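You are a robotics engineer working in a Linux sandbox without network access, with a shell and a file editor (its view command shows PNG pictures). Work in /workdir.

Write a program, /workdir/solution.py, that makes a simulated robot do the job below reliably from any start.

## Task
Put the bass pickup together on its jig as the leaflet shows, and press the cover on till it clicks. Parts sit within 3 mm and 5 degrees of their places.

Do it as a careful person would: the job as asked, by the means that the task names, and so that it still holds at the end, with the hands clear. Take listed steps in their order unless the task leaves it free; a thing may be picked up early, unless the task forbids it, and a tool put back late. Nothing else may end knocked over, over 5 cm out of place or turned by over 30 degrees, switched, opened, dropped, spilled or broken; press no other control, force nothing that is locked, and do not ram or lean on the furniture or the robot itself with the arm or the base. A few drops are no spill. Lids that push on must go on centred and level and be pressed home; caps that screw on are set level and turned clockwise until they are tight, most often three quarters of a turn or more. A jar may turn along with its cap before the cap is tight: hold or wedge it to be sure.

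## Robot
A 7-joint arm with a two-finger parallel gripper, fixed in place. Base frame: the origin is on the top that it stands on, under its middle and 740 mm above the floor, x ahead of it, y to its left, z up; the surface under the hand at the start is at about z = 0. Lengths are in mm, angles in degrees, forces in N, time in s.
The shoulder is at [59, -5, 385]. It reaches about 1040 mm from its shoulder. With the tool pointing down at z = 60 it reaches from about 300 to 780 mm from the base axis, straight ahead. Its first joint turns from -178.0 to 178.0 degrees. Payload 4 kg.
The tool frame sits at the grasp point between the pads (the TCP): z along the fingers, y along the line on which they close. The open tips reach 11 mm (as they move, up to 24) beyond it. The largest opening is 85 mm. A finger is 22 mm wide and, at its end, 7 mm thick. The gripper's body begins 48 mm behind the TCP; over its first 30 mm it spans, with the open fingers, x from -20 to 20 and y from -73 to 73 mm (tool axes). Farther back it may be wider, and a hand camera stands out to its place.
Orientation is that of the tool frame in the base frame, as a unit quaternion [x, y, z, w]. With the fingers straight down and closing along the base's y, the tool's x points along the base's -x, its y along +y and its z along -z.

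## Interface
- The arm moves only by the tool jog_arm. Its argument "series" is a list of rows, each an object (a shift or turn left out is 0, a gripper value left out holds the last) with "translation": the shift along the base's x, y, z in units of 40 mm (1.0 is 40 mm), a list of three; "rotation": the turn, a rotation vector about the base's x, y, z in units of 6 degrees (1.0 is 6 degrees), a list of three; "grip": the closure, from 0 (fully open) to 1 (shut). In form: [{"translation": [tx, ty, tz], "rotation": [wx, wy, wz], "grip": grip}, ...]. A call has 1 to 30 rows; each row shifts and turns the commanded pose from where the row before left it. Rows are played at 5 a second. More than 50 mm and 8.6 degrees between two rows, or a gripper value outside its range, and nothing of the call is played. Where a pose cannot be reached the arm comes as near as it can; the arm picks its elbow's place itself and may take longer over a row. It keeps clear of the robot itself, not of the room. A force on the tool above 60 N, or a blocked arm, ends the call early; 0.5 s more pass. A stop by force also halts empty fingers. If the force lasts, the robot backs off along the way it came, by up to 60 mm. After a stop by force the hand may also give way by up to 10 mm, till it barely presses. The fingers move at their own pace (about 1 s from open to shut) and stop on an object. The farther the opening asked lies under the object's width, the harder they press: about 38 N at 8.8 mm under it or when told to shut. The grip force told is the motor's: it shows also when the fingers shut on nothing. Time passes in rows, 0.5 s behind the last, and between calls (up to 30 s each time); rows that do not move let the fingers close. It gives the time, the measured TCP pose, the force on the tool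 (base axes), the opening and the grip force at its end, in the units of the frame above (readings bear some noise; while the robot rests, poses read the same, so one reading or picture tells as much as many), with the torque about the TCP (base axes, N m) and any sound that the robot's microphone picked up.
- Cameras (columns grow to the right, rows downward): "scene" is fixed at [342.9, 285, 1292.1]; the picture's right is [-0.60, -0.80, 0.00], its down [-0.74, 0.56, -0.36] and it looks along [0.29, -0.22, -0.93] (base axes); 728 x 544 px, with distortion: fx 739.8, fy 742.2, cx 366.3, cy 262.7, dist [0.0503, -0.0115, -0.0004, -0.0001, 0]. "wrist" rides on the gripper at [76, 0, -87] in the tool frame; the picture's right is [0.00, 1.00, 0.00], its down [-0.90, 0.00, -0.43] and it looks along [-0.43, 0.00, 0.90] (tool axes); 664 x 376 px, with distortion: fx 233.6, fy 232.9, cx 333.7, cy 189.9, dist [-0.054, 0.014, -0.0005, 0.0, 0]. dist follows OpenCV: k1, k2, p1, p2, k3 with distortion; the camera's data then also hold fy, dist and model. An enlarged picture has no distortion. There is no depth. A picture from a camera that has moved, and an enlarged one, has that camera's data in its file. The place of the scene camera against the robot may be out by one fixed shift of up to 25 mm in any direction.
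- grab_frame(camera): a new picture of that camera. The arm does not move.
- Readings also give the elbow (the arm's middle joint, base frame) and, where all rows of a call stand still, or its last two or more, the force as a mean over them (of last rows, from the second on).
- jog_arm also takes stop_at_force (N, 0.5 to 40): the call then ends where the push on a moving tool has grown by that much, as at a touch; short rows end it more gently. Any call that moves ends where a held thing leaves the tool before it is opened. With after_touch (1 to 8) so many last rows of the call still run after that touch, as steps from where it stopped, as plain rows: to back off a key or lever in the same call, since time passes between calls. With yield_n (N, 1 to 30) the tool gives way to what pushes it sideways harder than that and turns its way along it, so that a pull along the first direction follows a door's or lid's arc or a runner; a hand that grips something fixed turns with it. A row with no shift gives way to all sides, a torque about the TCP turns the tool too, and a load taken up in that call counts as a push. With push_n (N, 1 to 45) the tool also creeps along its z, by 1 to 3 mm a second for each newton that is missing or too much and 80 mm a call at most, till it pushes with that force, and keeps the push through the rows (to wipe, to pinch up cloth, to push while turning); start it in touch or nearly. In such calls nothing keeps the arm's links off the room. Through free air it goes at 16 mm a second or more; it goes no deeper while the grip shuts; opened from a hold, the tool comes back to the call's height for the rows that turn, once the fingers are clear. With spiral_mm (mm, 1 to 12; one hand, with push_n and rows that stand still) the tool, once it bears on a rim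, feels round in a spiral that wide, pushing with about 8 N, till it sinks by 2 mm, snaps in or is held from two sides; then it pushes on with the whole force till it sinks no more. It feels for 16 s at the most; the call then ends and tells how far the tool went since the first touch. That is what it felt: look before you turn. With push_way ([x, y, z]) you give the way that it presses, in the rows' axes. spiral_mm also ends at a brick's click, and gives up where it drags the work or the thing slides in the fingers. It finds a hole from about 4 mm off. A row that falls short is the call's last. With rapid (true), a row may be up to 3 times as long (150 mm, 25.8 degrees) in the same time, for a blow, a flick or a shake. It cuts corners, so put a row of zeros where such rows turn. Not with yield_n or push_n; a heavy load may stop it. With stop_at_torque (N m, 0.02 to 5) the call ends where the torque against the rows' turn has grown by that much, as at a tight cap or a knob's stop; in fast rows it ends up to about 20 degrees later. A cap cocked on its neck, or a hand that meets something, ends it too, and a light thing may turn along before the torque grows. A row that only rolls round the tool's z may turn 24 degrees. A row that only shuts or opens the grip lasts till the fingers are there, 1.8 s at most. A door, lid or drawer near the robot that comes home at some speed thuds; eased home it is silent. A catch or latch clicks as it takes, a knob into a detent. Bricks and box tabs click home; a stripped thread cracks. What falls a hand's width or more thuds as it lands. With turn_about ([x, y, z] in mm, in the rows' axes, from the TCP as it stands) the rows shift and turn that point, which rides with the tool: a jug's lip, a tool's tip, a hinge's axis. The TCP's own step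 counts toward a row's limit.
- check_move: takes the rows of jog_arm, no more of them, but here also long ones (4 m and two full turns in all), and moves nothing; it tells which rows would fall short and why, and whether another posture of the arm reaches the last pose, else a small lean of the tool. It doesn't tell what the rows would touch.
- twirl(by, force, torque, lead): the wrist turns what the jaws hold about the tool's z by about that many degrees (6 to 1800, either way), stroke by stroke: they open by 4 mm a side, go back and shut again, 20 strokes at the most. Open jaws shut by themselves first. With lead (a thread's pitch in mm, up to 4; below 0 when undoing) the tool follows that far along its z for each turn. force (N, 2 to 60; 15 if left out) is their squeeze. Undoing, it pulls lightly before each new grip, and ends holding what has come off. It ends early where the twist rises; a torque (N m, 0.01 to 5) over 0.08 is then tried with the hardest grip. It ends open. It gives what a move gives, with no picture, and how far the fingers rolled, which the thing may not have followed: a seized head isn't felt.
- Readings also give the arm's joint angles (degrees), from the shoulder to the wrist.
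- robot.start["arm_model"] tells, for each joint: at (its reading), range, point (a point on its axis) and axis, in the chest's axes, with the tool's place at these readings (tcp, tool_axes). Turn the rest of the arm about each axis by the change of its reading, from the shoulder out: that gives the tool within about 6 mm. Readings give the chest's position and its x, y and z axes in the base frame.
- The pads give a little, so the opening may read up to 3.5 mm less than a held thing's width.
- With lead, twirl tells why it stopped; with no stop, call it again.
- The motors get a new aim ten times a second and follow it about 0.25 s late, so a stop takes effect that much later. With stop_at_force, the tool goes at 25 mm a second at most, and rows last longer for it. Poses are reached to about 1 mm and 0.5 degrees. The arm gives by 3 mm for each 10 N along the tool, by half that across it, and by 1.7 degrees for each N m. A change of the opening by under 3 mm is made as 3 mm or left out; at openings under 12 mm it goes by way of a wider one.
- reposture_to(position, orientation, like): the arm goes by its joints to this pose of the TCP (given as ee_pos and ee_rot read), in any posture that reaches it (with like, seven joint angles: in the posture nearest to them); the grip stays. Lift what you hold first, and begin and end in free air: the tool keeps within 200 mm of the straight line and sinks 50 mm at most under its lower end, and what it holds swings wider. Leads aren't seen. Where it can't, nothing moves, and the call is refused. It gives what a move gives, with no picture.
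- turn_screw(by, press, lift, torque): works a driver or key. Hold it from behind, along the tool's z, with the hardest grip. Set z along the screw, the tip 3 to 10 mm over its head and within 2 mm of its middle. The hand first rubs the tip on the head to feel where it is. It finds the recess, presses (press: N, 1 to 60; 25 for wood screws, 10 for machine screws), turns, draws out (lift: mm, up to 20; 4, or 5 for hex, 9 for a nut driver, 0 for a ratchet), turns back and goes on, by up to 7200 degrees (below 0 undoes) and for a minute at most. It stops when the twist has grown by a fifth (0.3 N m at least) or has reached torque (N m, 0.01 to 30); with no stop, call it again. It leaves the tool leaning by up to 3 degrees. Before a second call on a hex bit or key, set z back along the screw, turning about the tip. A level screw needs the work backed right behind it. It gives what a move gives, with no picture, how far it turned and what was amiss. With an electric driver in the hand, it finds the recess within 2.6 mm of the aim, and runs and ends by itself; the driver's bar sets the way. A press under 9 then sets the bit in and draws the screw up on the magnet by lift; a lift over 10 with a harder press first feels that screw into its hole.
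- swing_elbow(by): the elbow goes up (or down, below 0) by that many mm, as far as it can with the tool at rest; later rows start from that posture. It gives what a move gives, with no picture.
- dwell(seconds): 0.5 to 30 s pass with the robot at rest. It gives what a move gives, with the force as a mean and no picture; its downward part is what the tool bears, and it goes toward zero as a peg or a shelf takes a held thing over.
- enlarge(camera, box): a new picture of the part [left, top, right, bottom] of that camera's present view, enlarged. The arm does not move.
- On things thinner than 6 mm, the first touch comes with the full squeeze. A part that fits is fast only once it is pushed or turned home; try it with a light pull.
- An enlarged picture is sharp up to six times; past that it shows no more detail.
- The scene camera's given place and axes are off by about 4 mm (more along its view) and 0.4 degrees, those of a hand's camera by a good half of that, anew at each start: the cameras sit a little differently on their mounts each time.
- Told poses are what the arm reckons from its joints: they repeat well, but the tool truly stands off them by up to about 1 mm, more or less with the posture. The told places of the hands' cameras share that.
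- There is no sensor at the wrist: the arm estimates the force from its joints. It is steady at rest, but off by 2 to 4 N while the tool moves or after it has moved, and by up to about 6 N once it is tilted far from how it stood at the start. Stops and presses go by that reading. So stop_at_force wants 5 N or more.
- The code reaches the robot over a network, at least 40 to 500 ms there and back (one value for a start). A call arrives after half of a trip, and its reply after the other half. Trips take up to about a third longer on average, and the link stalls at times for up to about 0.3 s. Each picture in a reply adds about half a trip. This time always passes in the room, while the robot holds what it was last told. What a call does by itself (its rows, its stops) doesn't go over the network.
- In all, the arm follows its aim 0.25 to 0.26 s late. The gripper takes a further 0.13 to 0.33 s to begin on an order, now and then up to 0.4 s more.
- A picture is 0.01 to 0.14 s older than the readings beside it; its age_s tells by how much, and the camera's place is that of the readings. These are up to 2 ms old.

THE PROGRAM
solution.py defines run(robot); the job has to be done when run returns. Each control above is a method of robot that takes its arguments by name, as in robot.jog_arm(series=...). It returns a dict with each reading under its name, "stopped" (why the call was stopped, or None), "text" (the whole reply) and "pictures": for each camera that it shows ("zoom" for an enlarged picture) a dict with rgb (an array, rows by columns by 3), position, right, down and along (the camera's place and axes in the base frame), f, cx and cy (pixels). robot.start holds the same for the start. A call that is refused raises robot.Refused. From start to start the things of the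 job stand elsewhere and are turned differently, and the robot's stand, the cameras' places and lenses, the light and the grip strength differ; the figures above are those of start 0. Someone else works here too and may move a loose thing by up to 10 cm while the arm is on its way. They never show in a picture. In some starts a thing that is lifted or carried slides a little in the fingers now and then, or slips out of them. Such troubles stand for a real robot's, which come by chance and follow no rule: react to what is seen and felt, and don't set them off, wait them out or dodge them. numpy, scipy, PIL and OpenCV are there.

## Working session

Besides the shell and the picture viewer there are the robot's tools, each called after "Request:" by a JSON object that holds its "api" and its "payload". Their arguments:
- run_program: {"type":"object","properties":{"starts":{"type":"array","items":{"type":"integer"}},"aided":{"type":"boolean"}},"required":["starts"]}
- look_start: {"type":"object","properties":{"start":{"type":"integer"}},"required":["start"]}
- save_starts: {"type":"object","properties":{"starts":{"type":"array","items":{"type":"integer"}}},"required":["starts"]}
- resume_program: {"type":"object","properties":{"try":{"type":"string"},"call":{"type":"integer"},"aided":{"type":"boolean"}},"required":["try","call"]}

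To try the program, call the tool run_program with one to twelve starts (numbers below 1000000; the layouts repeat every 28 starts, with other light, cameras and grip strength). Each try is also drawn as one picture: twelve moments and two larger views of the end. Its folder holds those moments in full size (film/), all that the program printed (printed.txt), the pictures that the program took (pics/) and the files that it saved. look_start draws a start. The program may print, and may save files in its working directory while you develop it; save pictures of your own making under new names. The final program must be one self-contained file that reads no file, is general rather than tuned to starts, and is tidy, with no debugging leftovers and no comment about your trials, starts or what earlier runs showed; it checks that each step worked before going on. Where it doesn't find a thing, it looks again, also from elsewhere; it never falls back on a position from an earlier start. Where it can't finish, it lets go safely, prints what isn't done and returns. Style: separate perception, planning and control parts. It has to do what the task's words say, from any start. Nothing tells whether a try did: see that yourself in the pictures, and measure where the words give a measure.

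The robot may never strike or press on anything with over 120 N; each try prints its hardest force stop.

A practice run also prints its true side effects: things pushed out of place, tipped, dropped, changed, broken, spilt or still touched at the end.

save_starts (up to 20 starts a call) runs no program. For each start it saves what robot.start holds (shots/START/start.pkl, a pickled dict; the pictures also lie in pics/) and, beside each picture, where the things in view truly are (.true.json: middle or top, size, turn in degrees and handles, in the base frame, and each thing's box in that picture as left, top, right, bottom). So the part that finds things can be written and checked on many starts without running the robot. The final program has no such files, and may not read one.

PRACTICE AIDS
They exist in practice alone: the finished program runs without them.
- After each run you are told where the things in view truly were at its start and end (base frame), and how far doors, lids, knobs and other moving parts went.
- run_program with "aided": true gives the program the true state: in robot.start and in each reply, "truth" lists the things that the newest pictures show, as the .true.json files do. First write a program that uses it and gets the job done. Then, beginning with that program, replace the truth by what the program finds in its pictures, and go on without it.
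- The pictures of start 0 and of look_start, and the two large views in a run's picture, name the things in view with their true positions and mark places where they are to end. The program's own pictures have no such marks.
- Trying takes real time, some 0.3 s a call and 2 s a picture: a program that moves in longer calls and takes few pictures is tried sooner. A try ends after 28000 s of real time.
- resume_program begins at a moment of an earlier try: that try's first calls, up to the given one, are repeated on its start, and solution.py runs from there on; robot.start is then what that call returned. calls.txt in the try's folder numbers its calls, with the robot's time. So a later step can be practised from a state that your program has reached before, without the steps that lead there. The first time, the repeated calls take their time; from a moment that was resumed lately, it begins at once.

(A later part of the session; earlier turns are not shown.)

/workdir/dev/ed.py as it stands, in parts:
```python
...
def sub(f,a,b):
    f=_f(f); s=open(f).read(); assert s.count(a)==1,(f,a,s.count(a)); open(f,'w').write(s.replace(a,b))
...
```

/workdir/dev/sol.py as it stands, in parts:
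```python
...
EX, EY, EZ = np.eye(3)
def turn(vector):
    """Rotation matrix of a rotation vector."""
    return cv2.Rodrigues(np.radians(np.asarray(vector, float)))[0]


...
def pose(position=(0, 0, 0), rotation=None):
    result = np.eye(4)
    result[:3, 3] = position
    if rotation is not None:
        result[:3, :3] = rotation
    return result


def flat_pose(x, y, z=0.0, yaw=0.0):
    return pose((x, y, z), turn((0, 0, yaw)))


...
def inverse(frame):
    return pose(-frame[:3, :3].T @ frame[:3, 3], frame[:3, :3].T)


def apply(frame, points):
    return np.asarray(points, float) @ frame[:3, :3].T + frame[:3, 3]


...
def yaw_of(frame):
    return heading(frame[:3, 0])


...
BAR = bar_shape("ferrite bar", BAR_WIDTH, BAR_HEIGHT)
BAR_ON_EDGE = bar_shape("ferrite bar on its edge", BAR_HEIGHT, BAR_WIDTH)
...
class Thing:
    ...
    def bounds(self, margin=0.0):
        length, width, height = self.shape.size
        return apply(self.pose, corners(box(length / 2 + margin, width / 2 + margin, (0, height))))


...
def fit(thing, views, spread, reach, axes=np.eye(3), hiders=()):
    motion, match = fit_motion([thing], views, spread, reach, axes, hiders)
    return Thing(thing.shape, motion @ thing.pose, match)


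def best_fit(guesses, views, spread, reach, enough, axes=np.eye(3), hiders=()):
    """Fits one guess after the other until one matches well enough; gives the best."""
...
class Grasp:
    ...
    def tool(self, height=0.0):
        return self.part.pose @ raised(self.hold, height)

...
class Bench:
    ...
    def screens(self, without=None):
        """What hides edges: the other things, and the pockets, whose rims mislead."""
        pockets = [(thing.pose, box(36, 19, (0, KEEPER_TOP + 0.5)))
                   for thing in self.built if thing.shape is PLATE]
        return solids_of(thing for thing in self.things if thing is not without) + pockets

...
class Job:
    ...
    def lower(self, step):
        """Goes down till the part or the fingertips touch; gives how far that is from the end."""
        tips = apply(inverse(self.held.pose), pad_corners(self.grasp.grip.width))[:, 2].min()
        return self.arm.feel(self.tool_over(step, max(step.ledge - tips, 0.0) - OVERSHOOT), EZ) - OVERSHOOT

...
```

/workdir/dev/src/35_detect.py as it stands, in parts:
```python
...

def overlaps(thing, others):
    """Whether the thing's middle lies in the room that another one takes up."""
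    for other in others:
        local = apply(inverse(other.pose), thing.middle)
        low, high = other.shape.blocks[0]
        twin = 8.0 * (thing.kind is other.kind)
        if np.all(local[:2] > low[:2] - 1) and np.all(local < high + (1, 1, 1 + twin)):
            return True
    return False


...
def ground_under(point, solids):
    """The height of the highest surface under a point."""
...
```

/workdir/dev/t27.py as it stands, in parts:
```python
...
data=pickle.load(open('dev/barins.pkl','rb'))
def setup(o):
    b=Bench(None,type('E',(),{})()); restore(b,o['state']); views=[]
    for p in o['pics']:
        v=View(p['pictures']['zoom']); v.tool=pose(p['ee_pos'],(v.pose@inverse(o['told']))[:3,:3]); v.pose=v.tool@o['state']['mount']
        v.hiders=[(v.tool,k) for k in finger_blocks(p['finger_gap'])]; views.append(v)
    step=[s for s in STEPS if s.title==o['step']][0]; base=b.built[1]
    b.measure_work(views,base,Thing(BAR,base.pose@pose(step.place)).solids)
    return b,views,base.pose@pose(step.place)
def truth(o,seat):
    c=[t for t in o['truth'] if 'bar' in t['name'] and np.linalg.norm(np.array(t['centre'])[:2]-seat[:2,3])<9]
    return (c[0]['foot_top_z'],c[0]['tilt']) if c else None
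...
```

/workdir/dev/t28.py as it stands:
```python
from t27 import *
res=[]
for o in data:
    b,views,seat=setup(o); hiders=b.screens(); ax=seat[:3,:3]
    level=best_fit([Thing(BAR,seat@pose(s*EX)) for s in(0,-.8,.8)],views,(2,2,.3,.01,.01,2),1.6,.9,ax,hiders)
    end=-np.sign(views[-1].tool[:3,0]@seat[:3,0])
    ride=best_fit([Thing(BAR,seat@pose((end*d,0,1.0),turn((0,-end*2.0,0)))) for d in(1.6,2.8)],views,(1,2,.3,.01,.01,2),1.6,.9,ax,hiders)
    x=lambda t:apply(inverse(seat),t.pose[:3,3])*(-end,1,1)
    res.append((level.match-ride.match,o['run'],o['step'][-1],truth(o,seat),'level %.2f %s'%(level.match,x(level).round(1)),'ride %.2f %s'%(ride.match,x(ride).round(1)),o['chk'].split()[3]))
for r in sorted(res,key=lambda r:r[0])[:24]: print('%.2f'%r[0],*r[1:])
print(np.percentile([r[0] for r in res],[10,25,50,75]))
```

```bash
cd /workdir; cp -r dev/src dev/src_v8; cat dev/t27.py; cat dev/ed.py dev/build.py; cat dev/summ.sh; time python3 dev/t28.py 2>&1 | cut -c1-200 | head -30
```

```text
import sys,glob,pickle,re,json
sys.path.insert(0,'/workdir/dev')
import numpy as np,cv2
from wrap import *
data=pickle.load(open('dev/barins.pkl','rb'))
def setup(o):
    b=Bench(None,type('E',(),{})()); restore(b,o['state']); views=[]
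    for p in o['pics']:
        v=View(p['pictures']['zoom']); v.tool=pose(p['ee_pos'],(v.pose@inverse(o['told']))[:3,:3]); v.pose=v.tool@o['state']['mount']
        v.hiders=[(v.tool,k) for k in finger_blocks(p['finger_gap'])]; views.append(v)
    step=[s for s in STEPS if s.title==o['step']][0]; base=b.built[1]
    b.measure_work(views,base,Thing(BAR,base.pose@pose(step.place)).solids)
    return b,views,base.pose@pose(step.place)
def truth(o,seat):
    c=[t for t in o['truth'] if 'bar' in t['name'] and np.linalg.norm(np.array(t['centre'])[:2]-seat[:2,3])<9]
    return (c[0]['foot_top_z'],c[0]['tilt']) if c else None
if __name__=='__main__':
  res=[]
  for o in data:
    b,views,seat=setup(o); hiders=b.screens(); ax=seat[:3,:3]
    part=fit(Thing(BAR,seat),views,(2,2,2,2,2,2),4.0,ax,hiders)
    level=best_fit([Thing(BAR,seat@pose(s*EX)) for s in(0,-.8,.8)],views,(2,2,.3,.01,.01,2),1.6,.9,ax,hiders)
    rides=[fit(Thing(BAR,seat@pose((end*d,0,1.0),turn((0,-end*2.0,0)))),views,(1,2,.3,.01,.01,2),1.6,ax,hiders) for end in(-1,1) for d in(1.6,2.8)]
    ride=max(rides,key=lambda t:t.match); x=lambda t:apply(inverse(seat),t.pose[:3,3])
    res.append((level.match-ride.match,o['run'],o['step'][-1],truth(o,seat),'level %.2f %s'%(level.match,x(level).round(1)),'ride %.2f %s'%(ride.match,x(ride).round(1)),'free %.2f %s t%.1f'%(part.match,x(part).round(1),tilt_of(part.pose)),o['chk'].split()[3]))
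  for r in sorted(res,key=lambda r:r[0])[:45]: print('%.2f'%r[0],*r[1:])
  print('--- other bad')
  for r in sorted(res,key=lambda r:r[0])[45:]:
      if r[3] is None or r[3][0]!=[22,30]: print('%.2f'%r[0],*r[1:])
import os
D='/workdir/dev/src/'
def _f(f): return D+[x for x in os.listdir(D) if x.startswith(str(f))][0]
def sub(f,a,b):
    f=_f(f); s=open(f).read(); assert s.count(a)==1,(f,a,s.count(a)); open(f,'w').write(s.replace(a,b))
def between(f,a,b,new):
    f=_f(f); s=open(f).read(); i=s.index(a); j=s.index(b,i) if b else len(s); open(f,'w').write(s[:i]+new+s[j:])
import glob
src=''.join(open(f).read() for f in sorted(glob.glob('/workdir/dev/src/*.py')))
open('/workdir/dev/sol.py','w').write(src)
#!/bin/bash
# summary of logged runs with a prefix
for d in /workdir/runs/$1*; do echo "## $(basename $d) $(grep -c 'check True' $d/log.txt) ok; end: $(grep 'check ' $d/log.txt | tail -1 | sed 's/.*check //' | tr -d ' ' | cut -c1-130)"; grep -E "DRAG|PRINT|search|GONE|check False|park|REFUSED|EVENT|Error|survey" $d/log.txt | grep -v -E "heard: snap|held thing left" | awk '!(/survey/ && n++==0)' | cut -c1-${2:-170}; done
-0.29 053_start217 2 ([22.0, 32.0], 2) level 0.67 [-1.8 -0.2  0.2] ride 0.97 [-1.4 -0.2  0.8] False
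-0.21 053_start201 1 ([22.0, 32.0], 2) level 0.61 [0.8 0.4 0.1] ride 0.82 [-2.1  0.3  1.2] True
-0.19 053_start217 2 ([22.0, 32.0], 2) level 0.56 [-2.  -0.2  0.4] ride 0.75 [-1.3 -0.2  0.9] False
-0.01 052_start179 2 ([22.0, 30.0], 0) level 0.83 [ 0.1 -0.4 -0. ] ride 0.84 [ 0.4 -0.3  0.8] True
0.02 036_start35 1 ([22.0, 32.0], 2) level 0.58 [0.8 0.4 0.2] ride 0.56 [-2.   0.4  1.1] False
0.11 045_start62 1 ([22.0, 30.0], 0) level 0.67 [-0.3  0.  -0.1] ride 0.56 [-0.9 -0.5  1. ] True
0.13 048_start113 1 None level 0.56 [ 1.8 -0.1  0. ] ride 0.43 [-1.6 -0.   1.1] False
0.14 045_start94 1 ([22.0, 30.0], 0) level 0.77 [ 1.  -0.4  0.3] ride 0.63 [-1.7 -0.5  1. ] True
0.16 036_start35 1 ([22.0, 36.0], 27) level 0.51 [ 0.4 -0.6 -0.1] ride 0.35 [-1.3 -0.1  0.9] False
0.17 048_start117 2 None level 0.66 [1.  0.5 0.1] ride 0.49 [-2.9  0.3  0.9] False
0.17 048_start116 1 None level 0.55 [ 1.5 -1.  -0.1] ride 0.38 [-1.4 -0.6  1.1] False
0.19 037_start37 1 ([22.0, 30.0], 0) level 0.83 [ 0.2 -0.3  0.1] ride 0.63 [-0.3 -0.4  0.9] True
0.19 043_start64 1 ([22.0, 30.0], 0) level 0.76 [ 0.9 -0.3  0.2] ride 0.57 [-0.4 -0.3  0.9] True
0.20 045_start95 1 ([22.0, 30.0], 0) level 0.74 [ 0.2 -0.5  0.3] ride 0.54 [-0.5 -0.5  1. ] True
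0.22 048_start117 2 ([22.0, 30.0], 0) level 0.76 [0.5 0.4 0. ] ride 0.54 [-0.   0.2  0.9] True
0.22 052_start168 1 ([22.0, 30.0], 0) level 0.83 [ 0.5 -0.2  0.1] ride 0.61 [ 0.  -0.1  0.9] True
0.22 045_start88 1 ([22.0, 30.0], 0) level 0.71 [ 0.8 -0.6  0.1] ride 0.48 [-3.3 -0.4  1. ] True
0.23 045_start95 2 ([22.0, 30.0], 0) level 0.84 [0.1 0.1 0.2] ride 0.61 [-0.2  0.1  0.9] True
0.24 039_start61 2 ([22.0, 30.0], 0) level 0.70 [ 0.5  0.1 -0. ] ride 0.46 [-3.   0.   0.8] True
0.24 043_start63 2 ([22.0, 30.0], 0) level 0.75 [0.6 0.1 0. ] ride 0.51 [-1.9  0.2  1. ] True
0.25 045_start93 1 ([22.0, 30.0], 0) level 0.79 [ 0.7 -0.4  0.1] ride 0.55 [-1.7 -0.6  1. ] True
0.26 052_start26 2 ([22.0, 30.0], 0) level 0.75 [ 0.2 -0.3 -0.4] ride 0.49 [-1.2  0.3  1. ] True
0.26 052_start181 2 ([22.0, 30.0], 0) level 0.87 [-0.6 -0.1  0.1] ride 0.61 [-1.1 -0.1  1. ] True
0.26 043_start64 2 ([22.0, 30.0], 0) level 0.76 [ 0.7 -0.2  0.2] ride 0.50 [-1.9 -0.2  1. ] True
[0.2  0.27 0.34 0.4 ]
real	1m39.565s
user	1m38.662s
sys	0m0.760s
```

```bash
cd /workdir; cat dev/src/50*.py dev/src/60*.py
```

```text
# ======================================================================================
# Planning: room, reach and paths
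# ======================================================================================

SHOULDER = np.array([60.0, 0.0, 385.0])
HAND_LENGTH = 309.5
NEAREST_WRIST, FARTHEST_WRIST = 250.0, 721.0
MOST_TWIST = 140.0
DOWN = np.diag([1.0, -1.0, -1.0])
TABLE = (np.eye(4), box(2000, 2000, (-100, 0)))
CLUTTER = (np.eye(4), box(2000, 2000, (-100, POLE_LENGTH)))   # where a loose thing may stand unseen
STAND = [(np.eye(4), box(124, (-130, 217), (64, 99))),        # the robot's platform, column and round foot
         (pose(SHOULDER), box(50, 50, (-290, 70))),
         *[(spin((0, 0, yaw)), box(112, 30, (0, 25))) for yaw in range(0, 180, 30)]]


def packed(solids):
    """Middles, axes and half sizes of boxes."""
    frames, blocks = (np.array(values) for values in zip(*solids))
    axes = frames[:, :3, :3].transpose(0, 2, 1)
    middles = frames[:, :3, 3] + np.einsum("ni,nij->nj", blocks.mean(1), axes)
    return middles, axes, (blocks[:, 1] - blocks[:, 0]) / 2


def clearance(ours, theirs, enough=40.0):
    """The least room between two sets of boxes, by separating axes; negative if they meet."""
    if not ours or not theirs:
        return enough
    (middle_a, axes_a, half_a), (middle_b, axes_b, half_b) = packed(ours), packed(theirs)
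    apart = middle_a[:, None] - middle_b
    outside = np.maximum(np.abs(np.einsum("abj,bij->abi", apart, axes_b)) - half_b, 0)
    a, b = np.nonzero(np.linalg.norm(outside, axis=2)
                      < np.linalg.norm(half_a, axis=1)[:, None] + enough)
    if not len(a):
        return enough
    crossed = np.cross(axes_a[a][:, :, None], axes_b[b][:, None]).reshape(-1, 9, 3)
    ways = np.concatenate([axes_a[a], axes_b[b], crossed], axis=1)
    usable = np.linalg.norm(ways, axis=2) > 1e-3
    ways = unit(ways)
    room = np.abs(dot(ways, apart[a, b][:, None]))
    for axes, half in ((axes_a[a], half_a[a]), (axes_b[b], half_b[b])):
        room -= dot(np.abs(ways @ axes.transpose(0, 2, 1)), half[:, None])
    return float(min(np.where(usable, room, -np.inf).max(1).min(), enough))


def off_table(solids):
    return [solid for solid in solids if solid is not TABLE]


def swept(load, poses):
    """The boxes of a load, given in the tool frame, at each of the tool's poses."""
    return [(tool @ frame, block) for tool in poses for frame, block in load]


def hand_load(gap):
    return [(np.eye(4), block) for block in hand_blocks(gap)]


def polar(tool):
    """A tool pose as radius, bearing, height, twist against the bearing, roll and pitch."""
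    offset, pointing = tool[:3, 3] - SHOULDER, tool[:3, 2]
    swing = unit(np.cross(pointing, -EZ)) * np.degrees(np.arccos(np.clip(-pointing[2], -1, 1)))
    upright = turn(swing) @ tool[:3, :3]
    roll, pitch, _ = turn_vector(upright.T @ tool[:3, :3])
    return np.array([np.hypot(*offset[:2]), heading(offset), tool[2, 3],
                     wrap(heading(upright[:, 0]) - heading(offset)), roll, pitch])


def from_polar(radius, bearing, height, twist=0.0, roll=0.0, pitch=0.0):
    x, y, _ = SHOULDER + turn((0, 0, bearing))[:, 0] * radius
    return pose((x, y, height), turn((0, 0, bearing + twist)) @ DOWN @ turn((roll, pitch, 0)))


def in_reach(tool):
    wrist = apply(tool, -HAND_LENGTH * EZ) - SHOULDER
    return (np.hypot(*wrist[:2]) > NEAREST_WRIST and np.linalg.norm(wrist) < FARTHEST_WRIST
            and abs(polar(tool)[3]) < MOST_TWIST)


def raised_clear(tool, load, solids, room=20.0):
    """The pose, as much higher as the load needs to be clear of everything."""
    while tool[2, 3] < 420:
        lack = room - clearance(swept(load, [tool]), solids, room)
        if lack <= 0:
            break
        tool = raised(tool, max(lack, 3.0))
    return tool


def route(start, goal, load, solids, room=14.0):
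    """Poses that lead round the base to the goal in one arch, no higher than is needed."""
    ends = np.array([polar(start), polar(goal)])
    change = np.abs(ends[1] - ends[0])
    steps = int(max(distance(start, goal) / 14, (change[1] + change[3:].max()) / 3.5)) + 1
    stations = np.linspace(*ends, steps + 1)
    needs = np.array([raised_clear(from_polar(*station), load, solids + [CLUTTER], room)[2, 3]
                      for station in stations])
    lifts = np.pad(needs - stations[:, 2], 1)
    lifts = np.max([lifts[:-2], lifts[1:-1], lifts[2:]], axis=0)
    stations[:, 2] += np.minimum(np.maximum.accumulate(lifts), np.maximum.accumulate(lifts[::-1])[::-1])
    poses = [from_polar(*station) for station in stations]
    return poses[:1] + poses + poses[-1:] + [goal]


def viewpoint(point, height):
    """A pose of the tool from which the hand's camera looks down on a point."""
    radius, bearing = polar(pose(point))[:2]
    radius = np.clip(radius + 15, 275, 770)
    return from_polar(radius, bearing, height, pitch=max(radius - 640, 0) / 7)


def side_views(tool, load, solids, reach=55.0):
    """Poses to the left and right of the tool's, from which its camera sees depth."""
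    poses = []
    for side in (-1, 1):
        for shift, rise in itertools.product((reach, 0.6 * reach), (5, 20, 35)):
            aside = raised(tool @ pose(side * shift * EY), rise)
            if in_reach(aside) and clearance(swept(load, [aside]), solids) > 14:
                poses.append(aside)
                break
    return poses


# ======================================================================================
# Planning: grasps
# ======================================================================================

PITCHES = (0, 5, -5, 10, -10, 15, -15, 20, -20, 26, -26)
STEEP = PITCHES + (33, -33, 40, -40)
ACROSS, ENDWISE = (0, 180), (90, 270)
APPROACH, LONGEST_DRAG = 38.0, 42.0


@dataclass(frozen=True)
class Grip:
    """A way to hold a kind of part. Heights count from the part's underside."""

    width: float              # between the pads
    openings: tuple           # to come down with, the best first; the last is also for letting go
    tip_heights: tuple        # of the fingertips on the part, the best first
    offsets: tuple            # from the part's middle along the tool's x, the best first
    turns: tuple = ACROSS     # of the hand against the part
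    pitches: tuple = PITCHES  # of the hand, about the line on which the pads close
    rolls: tuple = (0,)
    righting: float = 0.0     # the change of pitch that sets a fallen part upright
    sink: float = 0.0         # how much farther the fingertips go, to feel for the ground
    seats: bool = False       # whether it suits the assembly, or only takes the part to a free spot


SLIGHT, ASKEW = (0, 3, -3, 6, -6), (0, 8, -8, 17, -17)
ALL_ROUND = tuple(range(0, 360, 15))

GRIPS = {
    PLATE: (Grip(KEEPER_WIDTH, (17.4,), (1.7,), (0, -9, 9, -18, 18), seats=True),
            Grip(38.0, (56, 46), (0.8, 2.0), (0, -14, 14, -26, 26), ACROSS, STEEP, ASKEW)),
    BAR: (Grip(BAR_WIDTH, (22, 16), (2.8,), (-4, -10, 2), seats=True),
          Grip(BAR_WIDTH, (22, 16), (1.7, 4.6), (0, -14, 14, -26, 26), rolls=ASKEW, sink=1.2),
          Grip(56.0, (70, 62), (2.0, 4.6), (0, -5, 5, -9, 9), ENDWISE)),
    COIL: (Grip(COIL_WIDTH, (52, 44, 39), (1.0, 7.0), (0, -12, 12, -24, 24), rolls=SLIGHT, seats=True),
           Grip(COIL_WIDTH, (46, 39), (3.0, 8.0), (0, -20, 20, -36, 36), ACROSS, STEEP, ASKEW)),
    POLE: (Grip(2 * POLE_RADIUS, (26, 16), (14.0, 18.5), (0, -4, 4), ALL_ROUND, seats=True),
           Grip(2 * POLE_RADIUS, (16,), (18.5, 22.3), (0, -7, 7), ALL_ROUND[::2], STEEP)),
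    COVER: (Grip(COVER_WIDTH, (62, 55, 50), (8.0, 15.0), (0, -10, 10, -22, 22), rolls=SLIGHT, seats=True),
            Grip(COVER_WIDTH, (56, 50), (10.0, 17.0), (0, -22, 22, -40, 40), ACROSS, STEEP, ASKEW)),
    BAR_ON_EDGE: (Grip(56.0, (70, 62), (3.2, 4.5), (3,), ENDWISE, (-15, -10, -20), righting=64),
                  Grip(BAR_HEIGHT, (22, 15), (1.5, 5.5), (0, -14, 14, -26, 26), rolls=ASKEW),
                  Grip(56.0, (70, 62), (2.0, 5.5), (0, -5, 5, -9, 9), ENDWISE)),
    LYING_POLE: (Grip(2 * POLE_RADIUS, (24, 15), (0.7,), (0,), ACROSS, (-30, -34, -27), righting=90, sink=1.8),
                 Grip(2 * POLE_RADIUS, (24, 15), (0.8, 2.3), (0, -9, 9, -16, 16), sink=1.2),
                 Grip(POLE_LENGTH, (40, 32), (0.8, 3.5), (0, -5, 5, -9, 9), ENDWISE)),
}


@dataclass
class Grasp:
    """A way to take a part."""

    part: Thing
    grip: Grip
    hold: np.ndarray      # the tool in the part's frame
    cost: float
    opening: float = 0.0
    end: float = None     # the part's turn against its seat; None if it goes to a free spot first
    pull: object = None   # the way to drag the part, if the shut fingertips only rest on it

    def tool(self, height=0.0):
        return self.part.pose @ raised(self.hold, height)

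    def held(self, tool):
        """The part in the tool's frame, once the pads have centred it and lined it up."""
        part = Thing(self.part.shape, inverse(tool) @ self.part.pose)
        across = part.pose[:3, :3] @ unit(self.hold[:3, 1] * (1, 1, 0))
        twist = unit(np.cross(across, EY)) * np.degrees(np.arccos(np.clip(across[1], -1, 1)))
        return Thing(part.shape, pose(part.middle * (1, 0, 1), turn(twist)) @ shifted(part.pose, -part.middle))


def twist_cost(tool):
    return (abs(polar(tool)[3]) / 90) ** 3


def holds(part, grip):
    """The grasps of one grip that are in reach; no corner of a pad on the part is too low."""
    for yaw, height, offset, pitch, roll in itertools.product(
            grip.turns, grip.tip_heights, grip.offsets, grip.pitches, grip.rolls):
        overhang = min(PAD_HALF_WIDTH - PAD_CORNER, part.shape.size[int(grip.turns == ENDWISE)] / 2)
        tip = height + np.abs(np.sin(np.radians([pitch, roll]))) @ (overhang, grip.width / 2)
        hold = (spin((0, 0, yaw)) @ pose((offset, 0, tip), DOWN @ turn((roll, pitch, 0)))
                @ pose(-tip_reach(grip.width) * EZ))
        tool = part.pose @ hold
        if in_reach(tool) and in_reach(raised(tool, 2 * APPROACH)):
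            cost = abs(offset - grip.offsets[0]) / 12 + abs(pitch - grip.pitches[0]) / 6 + (pitch < 0) * 0.3
            cost += abs(roll) ** 0.7 + twist_cost(tool) + 2.0 * grip.tip_heights.index(height)
            yield Grasp(part, grip, hold, cost)


def with_room(grasp, solids):
    """Gives the grasp the best opening that has room to go in and to shut; tells whether there is one."""
    way_in, options = [grasp.tool(height) for height in (0, 12, 25, APPROACH)], []
    room_above = clearance(swept(hand_load(FULL_OPENING), way_in[-1:]), solids, 12.0)
    for rank, opening in enumerate(grasp.grip.openings):
        shutting = [solid for gap in np.linspace(grasp.grip.width, opening, 4)[:-1] for solid in hand_load(gap)]
        hand = swept(hand_load(opening), way_in) + swept(shutting, way_in[:1])
        room = min(clearance(hand, off_table(solids), 5.0), room_above)
        if room > 0.4 and clearance(hand, [TABLE], 1.0) > -0.3:
            tightness = 0.6 * (5.0 - room) + 3.0 * max(1.6 - room, 0) + 0.2 * (12.0 - room_above)
            options.append((0.7 * rank + tightness, opening))
    if options:
        grasp.cost, grasp.opening = grasp.cost + min(options)[0], min(options)[1]
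    return bool(options)


def best_grasps(options, usable, count=6):
    chosen = []
    for grasp in sorted(options, key=lambda grasp: grasp.cost):
        if len(chosen) >= count and grasp.cost > chosen[count - 1].cost:
            break
        if usable(grasp):
            chosen = sorted(chosen + [grasp], key=lambda grasp: grasp.cost)
    return chosen[:count]


def seating_grasps(part, seat, solids):
    """The ways to take a part straight to its seat, the best first."""
    def usable(grasp):
        held, ends = grasp.held(grasp.tool()), []
        body = [solid for solid in hand_load(grasp.grip.width) if solid[1][1, 2] < -20]
        for end in np.array(ACROSS) - 15 * round(yaw_of(grasp.hold) / 15):
            placed = seat @ spin((0, 0, end)) @ inverse(held.pose)
            room = clearance(swept(body, [placed]), solids, 12.0) if in_reach(placed) else 0.0
            if room > 0.5:
                ends.append((twist_cost(placed) + 0.2 * (12.0 - room), end))
        if ends:
            grasp.cost, grasp.end = grasp.cost + min(ends)[0], min(ends)[1]
        return bool(ends) and with_room(grasp, solids)

    return best_grasps((grasp for grip in GRIPS[part.shape] if grip.seats for grasp in holds(part, grip)), usable)


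def can_take_up(part, solids):
    """Whether the part's first grip is in reach and has room."""
    return any(with_room(grasp, solids) for grasp in holds(part, GRIPS[part.shape][0]))


def parking_poses(held, grip, spots, solids):
    """The tool's poses that set a held part upright on those of the spots that suit."""
    upright = held.pose[:3, :3].T @ turn((0, grip.righting, 0))
    upright = turn((0, 0, -heading(upright[:, 1]) - 90)) @ upright
    load = hand_load(grip.openings[0]) + held.solids
    for spot, twist in itertools.product(spots, (0, -45, 45, -90, 90)):
        tool = pose(spot, turn((0, 0, polar(pose(spot))[1] + twist)) @ upright)
        tool = shifted(tool, spot - apply(tool, held.middle))
        lowest = [apply(tool, points)[:, 2].min() for points in (held.bounds(), pad_corners(grip.width))]
        tool = raised(tool, -min(lowest))
        if (in_reach(tool) and in_reach(raised(tool, 2 * APPROACH))
                and clearance(swept(load, [tool]), off_table(solids), 12.0) >= 12.0
                and clearance(swept(load, [tool]), [TABLE], 1.0) > -1.0
                and (grip.righting or can_take_up(Thing(held.shape, tool @ held.pose), solids))):
            yield tool


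def parking_grasps(part, spots, solids):
    """The ways to move a part to a free spot, and to set it upright there if it has fallen."""
    def usable(grasp):
        poses = parking_poses(grasp.held(grasp.tool()), grasp.grip, spots, solids)
        return with_room(grasp, solids) and next(poses, None) is not None

    for grip in GRIPS[part.shape]:
        if not grip.seats:
            yield from best_grasps(holds(part, grip), usable, 3)


def ways_out(part, solids, allowed):
    """The shifts after which a part lies in the open, or one short shift from it; the shortest first.

    A part that lies too close to the arm's base also has to move away from that.
    """
    def room(shift):
        return clearance([(shifted(frame, shift), block) for frame, block in part.solids], off_table(solids))

    def free(start, shift):
        shifts = np.linspace(start, start + shift, int(np.linalg.norm(shift) / 4) + 2)
        return allowed(part.middle + start + 2 * shift) and all(room(each) > least for each in shifts)

    def handy(shift):
        before, after = (polar(frame)[0] for frame in (part.pose, shifted(part.pose, shift)))
        return after > min(before + 22, NEAREST_WRIST - 40) and room(shift) > 7

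    least = min(room(0 * EX), 0.0) - 1.5
    ways = circle(0, 1.0, 16)[0] @ levelled(part.pose)[:3, :3].T
    for length, onward in ((14, 0), (28, 0), (14, 14), (28, 14), (56, 14), (84, 14)):
        for shift in sorted(length * ways, key=room, reverse=True):
            if free(0 * EX, shift) and any(handy(shift + more) and free(shift, more) for more in onward * ways):
                yield shift


def dragging_grasps(part, solids, allowed):
    """The ways to drag a part out of a tight place with the shut fingertips on its top.

    The part lags behind the fingertips, so they go farther than it has to.
    """
    def usable(grasp):
        ends = [shifted(grasp.tool(), share * grasp.pull) for share in (0.25, 0.5, 0.75, 1.0)]
        return with_room(grasp, solids) and clearance(swept(hand_load(0), ends), solids, 2.0) > 0.8

    touch = Grip(0.0, (0.0,), (part.shape.size[2],), (0, -4, 4, -8, 8), ALL_ROUND[::2], STEEP)
    for shift in itertools.islice(ways_out(part, solids, allowed), 4):
        pull = unit(shift) * min(1.5 * np.linalg.norm(shift), LONGEST_DRAG)
        yield from best_grasps((replace(grasp, pull=pull) for grasp in holds(part, touch)), usable, 1)


# ======================================================================================
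# Control
# ======================================================================================

class Trouble(Exception):
    """A step did not go as planned."""


class OutOfReach(Trouble):
    """The arm came as near to a pose as it could."""


class Arm:
    """Moves the tool through poses. It keeps its own account of the commanded pose, since the
    motors reach that only to about a millimetre."""

    def __init__(self, robot):
        self.robot = robot
        self.closure = 0.0
        self.holding = self.heard_click = False
        self._note(robot.start)
        self.aim = self.tool

    def _note(self, reply):
        self.reply = reply
        self.tool = pose(reply["ee_pos"], Rotation.from_quat(reply["ee_rot"]).as_matrix())
        self.gap = float(reply["finger_gap"])
        sounds = " ".join(line for line in reply["text"].splitlines() if line.startswith("heard"))
        self.heard_click |= "snap" in sounds or "click" in sounds

    def _anchor(self, reply):
        self._note(reply)
        self.aim = self.tool

    def _rows(self, poses, step, swing=8.0):
        rows, last = [], self.aim
        for frame in poses:
            shift = frame[:3, 3] - last[:3, 3]
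            vector = turn_vector(frame[:3, :3] @ last[:3, :3].T)
            count = int(max(np.linalg.norm(shift) / step, np.linalg.norm(vector) / swing)) + 1
            rows += [{"translation": (shift / count / 40).tolist(),
                      "rotation": (vector / count / 6).tolist(), "grip": self.closure}] * count
            last = frame
        return rows

    def can_reach(self, poses):
        rows = self._rows(poses, 1000.0, 90.0)
        return "every row is in reach" in self.robot.check_move(series=rows[:30])["text"]

    def _play(self, poses, step, **options):
        """Plays the way through the poses; tells whether it ran to its end."""
        rows = self._rows(poses + poses[-1:], step)
        for first in range(0, len(rows), 30):
            self._note(self.robot.jog_arm(series=rows[first:first + 30], **options))
            if self.reply["stopped"] or "out of reach" in self.reply["text"]:
                self.aim = self.tool
                if "left the tool" in self.reply["text"]:
                    self.holding = False
                    raise Trouble("the part slipped out of the fingers")
                return False
        self.aim = poses[-1]
        if distance(self.aim, self.tool) > 2.5 or angle_between(self.aim, self.tool) > 1.5:
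            self.aim = self.tool
        return True

    def move(self, poses, step=36.0, **options):
        if not self._play(list(poses), step, **options):
            if "out of reach" in self.reply["text"] and not self.reply["stopped"]:
                raise OutOfReach("a pose was out of reach")
            raise Trouble(f"the arm was stopped on its way ({self.reply['stopped']})")

    def home_in(self, goal, up, play):
        """Comes down to a pose in stages, and takes out the error that each stage shows.

        The motors pass over very small changes, so each correction rides on a longer move.
        """
        lag = np.zeros(3)
        for gains in ((1.0, 0.5), (0.4, 0.4), (0.3, 0.3)):
            self.move([shifted(goal, 7.0 * up - lag) @ spin((0, 0, 1.6))], stop_at_force=15.0)
            for height, gain in zip((3.5, 0.0), gains):
                self.move([shifted(goal, height * up - lag)], stop_at_force=15.0)
                error = self.tool[:3, 3] - goal[:3, 3] - height * up
                lag += gain * error
            if np.linalg.norm(np.cross(error, up)) < play:
                return

    def feel(self, goal, up):
        """Goes slowly down to the goal's level, or till a touch; gives what is left."""
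        def left():
            return float((self.tool[:3, 3] - goal[:3, 3]) @ up)

        self._play([shifted(self.aim, -left() * up)], 3.0, stop_at_force=8.0)
        return left()

    def wipe(self, shift, depth):
        """Slides over what the tool rests on, aiming a little under it, and then lets up."""
        start = pose(self.tool[:3, 3], self.aim[:3, :3])
        self.move([raised(start, -depth), shifted(start, shift - depth * EZ)], step=1.5)
        self.aim = pose(self.tool[:3, 3], self.aim[:3, :3])

    def press(self, force, seconds):
        """Pushes straight down with a set force."""
        rows = [{"grip": self.closure}] * int(5 * seconds)
        self._anchor(self.robot.jog_arm(series=rows, push_n=force, push_way=[0, 0, -1]))

    def rise(self, height):
        self.move([raised(self.aim, height)], step=12.0)

    def lift_clear(self, height):
        """Rises, and goes on if something that clung to the hand stops that."""
        goal = raised(self.aim, height)
        try:
            self.move([goal], step=12.0)
        except Trouble:
            self._play([goal], 12.0)

    def open_to(self, gap):
        self.closure = float(np.clip(1 - gap / FULL_OPENING, 0, 1))
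        for _ in range(2):
            self._note(self.robot.jog_arm(series=[{"grip": self.closure}]))
        self.holding = self.gap > gap + 3

    def shut(self):
        self.open_to(0.0)

    def unwind(self):
        """Takes the plain posture, elbow up and wrist untwisted, at about the same place in free air."""
        _, bearing, height = polar(self.aim)[:3]
        for radius, share in itertools.product((450, 410), (1.0, 0.8, 0.6)):
            goal = from_polar(radius, share * bearing, height)
            with contextlib.suppress(self.robot.Refused):
                self._anchor(self.robot.reposture_to(
                    position=goal[:3, 3].tolist(), like=[float(share * bearing), 15, 0, 95, 0, 70, 0],
                    orientation=Rotation.from_matrix(goal[:3, :3]).as_quat().tolist()))
                return

    def raise_elbow(self):
        if abs(self.reply["joint angles"][2]) > 35:
            self._anchor(self.robot.swing_elbow(by=300))
```

```bash
cd /workdir; nproc; cat > /tmp/e1.py <<'EOF'
import sys
sys.path.insert(0,'/workdir/dev')
from ed import sub, between
sub('35','''def overlaps(thing, others):''','''def grounded_bar(bar, views, solids, hiders):
    """A fitted bar, or the one that lies squarely on what is under it if that matches as well.

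    A bar on its edge looks much like a flat one that lies a little higher or lower.
    """
    line = apply(bar.pose, np.outer(np.linspace(-26, 26, 14), EX)) * (1, 1, 0) + (bar.top[2] + 1) * EZ
    level, sight = max(ground_under(point, solids) for point in line), views[-1].eye - bar.top
    guesses = []
    for shape in (BAR, BAR_ON_EDGE):
        top = bar.top + sight * (level + shape.size[2] - bar.top[2]) / sight[2]
        guesses.append(Thing(shape, flat_pose(*top[:2], level, yaw_of(bar.pose))))
    best = best_fit(guesses, views, (3, 3, 0.4, 0.01, 0.01, 3), 2.0, 1.0, hiders=hiders)
    return best if best.match > bar.match - 0.1 * (best.shape is not bar.shape) else bar


def riding_bar(seat, views, hiders):
    """The bar that fits best with one end up on a stop of its pocket; None if it slips off it."""
    fits = []
    for end in (-1, 1):
        guesses = [Thing(BAR, seat @ pose((end * shift, 0, 1.0), turn(-2.0 * end * EY))) for shift in (1.6, 2.8)]
        bar = best_fit(guesses, views, (1, 2, 0.3, 0.01, 0.01, 2), 1.6, 0.9, seat[:3, :3], hiders)
        fits += [bar] if end * apply(inverse(seat), bar.middle)[0] > 0.9 else []
    return max(fits, key=lambda bar: bar.match, default=None)


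def overlaps(thing, others):''')
EOF
python3 /tmp/e1.py; python3 dev/build.py; head -30 dev/wrap.py
cat > dev/t31.py <<'EOF'
from t27 import *
from multiprocessing import Pool
def one(i):
    o=data[i]
    b,views,seat=setup(o); hiders=b.screens(); ax=seat[:3,:3]
    part=fit(Thing(BAR,seat),views,(2,2,2,2,2,2),4.0,ax,hiders)
    level=best_fit([Thing(BAR,seat@pose(s*EX)) for s in(0,-.8,.8)],views,(2,2,.3,.01,.01,2),1.6,.9,ax,hiders)
    ride=riding_bar(seat,views,hiders)
    end=-np.sign(views[-1].tool[:3,0]@seat[:3,0])
    x=lambda t:apply(inverse(seat),t.middle)*(-end,1,1)
    off=lambda t:np.abs(t.bounds()-Thing(BAR,seat).bounds()).max(0).round(1)
    return (level.match-(ride.match if ride else 0),o['run'],o['step'][-1],truth(o,seat),'level %.2f %s'%(level.match,x(level).round(1)),'ride %.2f %s %s'%(ride.match,x(ride).round(1),off(ride)) if ride else None,'free %.2f %s'%(part.match,off(part)),o['chk'].split()[3], part.match-level.match)
if __name__=='__main__':
    with Pool(4) as p: res=p.map(one,range(len(data)))
    for r in sorted(res,key=lambda r:r[0])[:22]: print('%.2f'%r[0],*r[1:-1])
    print('free preferred')
    for r in res:
        if r[-1]>0.15: print('%.2f'%r[0],*r[1:-1])
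EOF
time OMP_NUM_THREADS=1 python3 dev/t31.py | cut -c1-200
```

```text
2
"""Development wrapper: records all calls, logs fits and errors against the truth."""
import sys,pickle,time,traceback,os,glob
sys.path.insert(0,'/workdir/dev')
import numpy as np, sol
from sol import *
np.set_printoptions(suppress=True,precision=2,linewidth=220)
N={'pickup base plate':PLATE,'ferrite bar':BAR,'pole piece':POLE,'wound coil':COIL,'pickup cover':COVER,'drilled block':BLOCK,'parts rest':REST,'leaflet':LEAFLET}
SH={s.name:s for s in(JIG,PLATE,BAR,COIL,POLE,COVER,REST,BLOCK,LEAFLET,BAR_ON_EDGE,LYING_POLE)}
class Rec:
    def __init__(s,robot):
        s.r=robot; s.start=robot.start; s.Refused=robot.Refused; s.calls=[]; s.truth=robot.start.get('truth'); s.f=open('log.txt','w'); s.clock=0; s.fits=[]; s.states={}; s.drop=None; s.most=800
    def __getattr__(s,name):
        def call(**k):
            try: r=getattr(s.r,name)(**k)
            except s.Refused as e:
                s.calls.append((name,k,e.args)); s.log('REFUSED',name,e); raise
            if len(s.calls)>s.most: raise Enough()
            s.calls.append((name,k,r)); s.clock=r.get('clock',s.clock)
            if r.get('truth'): s.truth=r['truth']
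            t=r.get('text','')
            if name not in('check_move','swing_elbow') and not ('changed by' in (r.get('stopped') or '') and k.get('stop_at_force')==8 and 'heard' not in t) and (r.get('stopped') or 'out of reach' in t or 'heard' in t): s.log('EVENT',name,str(r.get('stopped'))[:50],'|',r.get('ee_pos'),' ; '.join(l for l in t.split('\n') if l.startswith('heard') or 'out of reach' in l)[:100])
            return r
        return call
    def log(s,*a): print('%3d %4.0f'%(len(s.calls),s.clock),*a,file=s.f,flush=True)
    def alltruth(s): return [t for c in s.calls if isinstance(c[2],dict) for t in c[2].get('truth',[])]+(s.start.get('truth') or [])
    def save(s): pickle.dump((s.start,s.calls),open('rec.pkl','wb')); pickle.dump(s.fits,open('fits.pkl','wb')); pickle.dump(s.states,open('states.pkl','wb'))
def near(t,truth):
    c=[k for k in truth or [] if N.get(k['name']) is t.kind and t.shape is not LEAFLET]
    return min(c,key=lambda k:np.linalg.norm(t.middle-k['centre'])) if c else None
def desc(t,truth=None):
-0.29 053_start217 2 ([22.0, 32.0], 2) level 0.67 [-1.8 -0.2  4.2] ride 0.97 [-1.3 -0.2  4.8] [1.5 0.3 1.8] free 0.74 [0.9 0.5 2.9] False
-0.21 053_start201 1 ([22.0, 32.0], 2) level 0.61 [0.8 0.4 4.1] ride 0.82 [-2.   0.3  5.2] [1.7 1.3 2.1] free 0.71 [0.6 0.6 4.4] True
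-0.19 053_start217 2 ([22.0, 32.0], 2) level 0.56 [-2.  -0.2  4.4] ride 0.75 [-1.2 -0.2  4.9] [1.4 0.3 1.9] free 0.69 [0.9 0.7 4.3] False
-0.18 048_start113 1 None level 0.56 [ 1.8 -0.1  4. ] ride 0.74 [ 2.2 -0.1  5.2] [2.3 0.2 2.2] free 0.58 [1.8 0.9 0.3] False
-0.15 036_start35 1 ([22.0, 32.0], 2) level 0.58 [0.8 0.4 4.2] ride 0.73 [2.9 0.5 4.9] [1.8 2.5 1.9] free 0.83 [2.3 3.1 1.1] False
-0.14 045_start88 1 ([22.0, 30.0], 0) level 0.71 [ 0.8 -0.6  4.1] ride 0.85 [ 0.9 -0.4  5.1] [1.3 0.8 2.1] free 0.84 [1.4 1.  1.7] True
-0.10 045_start91 1 ([22.0, 30.0], 0) level 0.77 [0.6 0.3 3.8] ride 0.87 [ 1.1 -0.2  5.2] [1.2 0.9 2.2] free 0.93 [0.2 0.7 0.3] True
-0.10 036_start36 1 ([22.0, 30.0], 0) level 0.79 [ 0.6 -0.1  4. ] ride 0.88 [ 1.  -0.1  5.1] [1.3 0.5 2.1] free 0.88 [2.5 0.4 2.8] False
-0.09 053_start217 2 ([22.0, 30.0], 0) level 0.78 [ 0.6 -0.4  3.9] ride 0.88 [0.9 0.1 5.2] [1.1 0.4 2.2] free 0.84 [2.2 0.6 2.4] True
-0.07 043_start64 2 ([22.0, 30.0], 0) level 0.76 [ 0.7 -0.2  4.2] ride 0.84 [ 1.1 -0.2  5.1] [1.2 0.3 2. ] free 0.87 [2.6 0.7 3. ] True
-0.06 045_start94 1 ([22.0, 30.0], 0) level 0.77 [ 1.  -0.4  4.3] ride 0.83 [ 1.  -0.4  5. ] [1.2 0.7 2. ] free 0.87 [1.6 1.  1.6] True
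-0.06 043_start63 2 ([22.0, 30.0], 0) level 0.75 [0.6 0.1 4. ] ride 0.81 [1.  0.2 5.1] [1.  1.2 2.1] free 0.84 [1.4 1.9 2.4] True
-0.05 048_start117 2 ([22.0, 30.0], 0) level 0.76 [0.5 0.4 4. ] ride 0.81 [1.1 0.2 5.2] [0.8 1.1 2.2] free 0.83 [0.8 1.  1.7] True
-0.04 048_start117 2 None level 0.66 [1.  0.5 4.1] ride 0.70 [2.8 0.3 4.9] [2.  2.5 1.9] free 0.76 [2.1 2.8 0.9] False
-0.04 050_start49 1 ([22.0, 30.0], 0) level 0.72 [ 0.6 -0.4  4. ] ride 0.76 [ 1.3 -0.4  5.1] [1.5 0.7 2.1] free 0.71 [1.  0.2 0.8] True
-0.04 043_start68 2 ([22.0, 30.0], 180) level 0.79 [ 0.4 -0.4  3.8] ride 0.83 [1.  0.2 5.1] [1.2 0.4 2.1] free 0.80 [0.4 0.6 0.4] True
-0.04 043_start63 1 ([22.0, 30.0], 0) level 0.78 [0.7 0.1 4.1] ride 0.81 [ 1.  -0.   5.1] [0.9 0.9 2.1] free 0.78 [1.6 1.6 1.9] True
-0.03 048_start116 1 None level 0.55 [ 1.5 -1.   3.9] ride 0.59 [ 3.2 -0.7  5. ] [3.1 2.1 2. ] free 0.67 [3.2 1.9 0.4] False
-0.03 052_start22 1 ([22.0, 30.0], 0) level 0.81 [0.5 0.2 3.8] ride 0.84 [ 1.  -0.3  5.1] [1.2 0.8 2.1] free 0.81 [2.5 0.7 2.6] True
-0.02 045_start88 2 ([22.0, 30.0], 0) level 0.76 [0.9 0.2 4.2] ride 0.78 [0.9 0.3 5. ] [0.9 1.3 1.9] free 0.86 [1.3 1.8 1.5] True
-0.02 052_start26 1 ([22.0, 30.0], 0) level 0.76 [ 0.5 -0.3  3.9] ride 0.78 [1.2 0.5 5.1] [1.4 0.7 2.1] free 0.80 [1.2 0.6 1.6] True
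-0.01 052_start170 1 ([22.0, 30.0], 0) level 0.76 [ 0.7 -0.3  4.2] ride 0.77 [ 1.  -0.5  5.2] [1.2 0.8 2.2] free 0.73 [2.2 0.6 2.4] True
free preferred
-0.15 036_start35 1 ([22.0, 32.0], 2) level 0.58 [0.8 0.4 4.2] ride 0.73 [2.9 0.5 4.9] [1.8 2.5 1.9] free 0.83 [2.3 3.1 1.1] False
-0.10 045_start91 1 ([22.0, 30.0], 0) level 0.77 [0.6 0.3 3.8] ride 0.87 [ 1.1 -0.2  5.2] [1.2 0.9 2.2] free 0.93 [0.2 0.7 0.3] True
real	1m16.706s
user	2m27.316s
sys	0m1.397s
```

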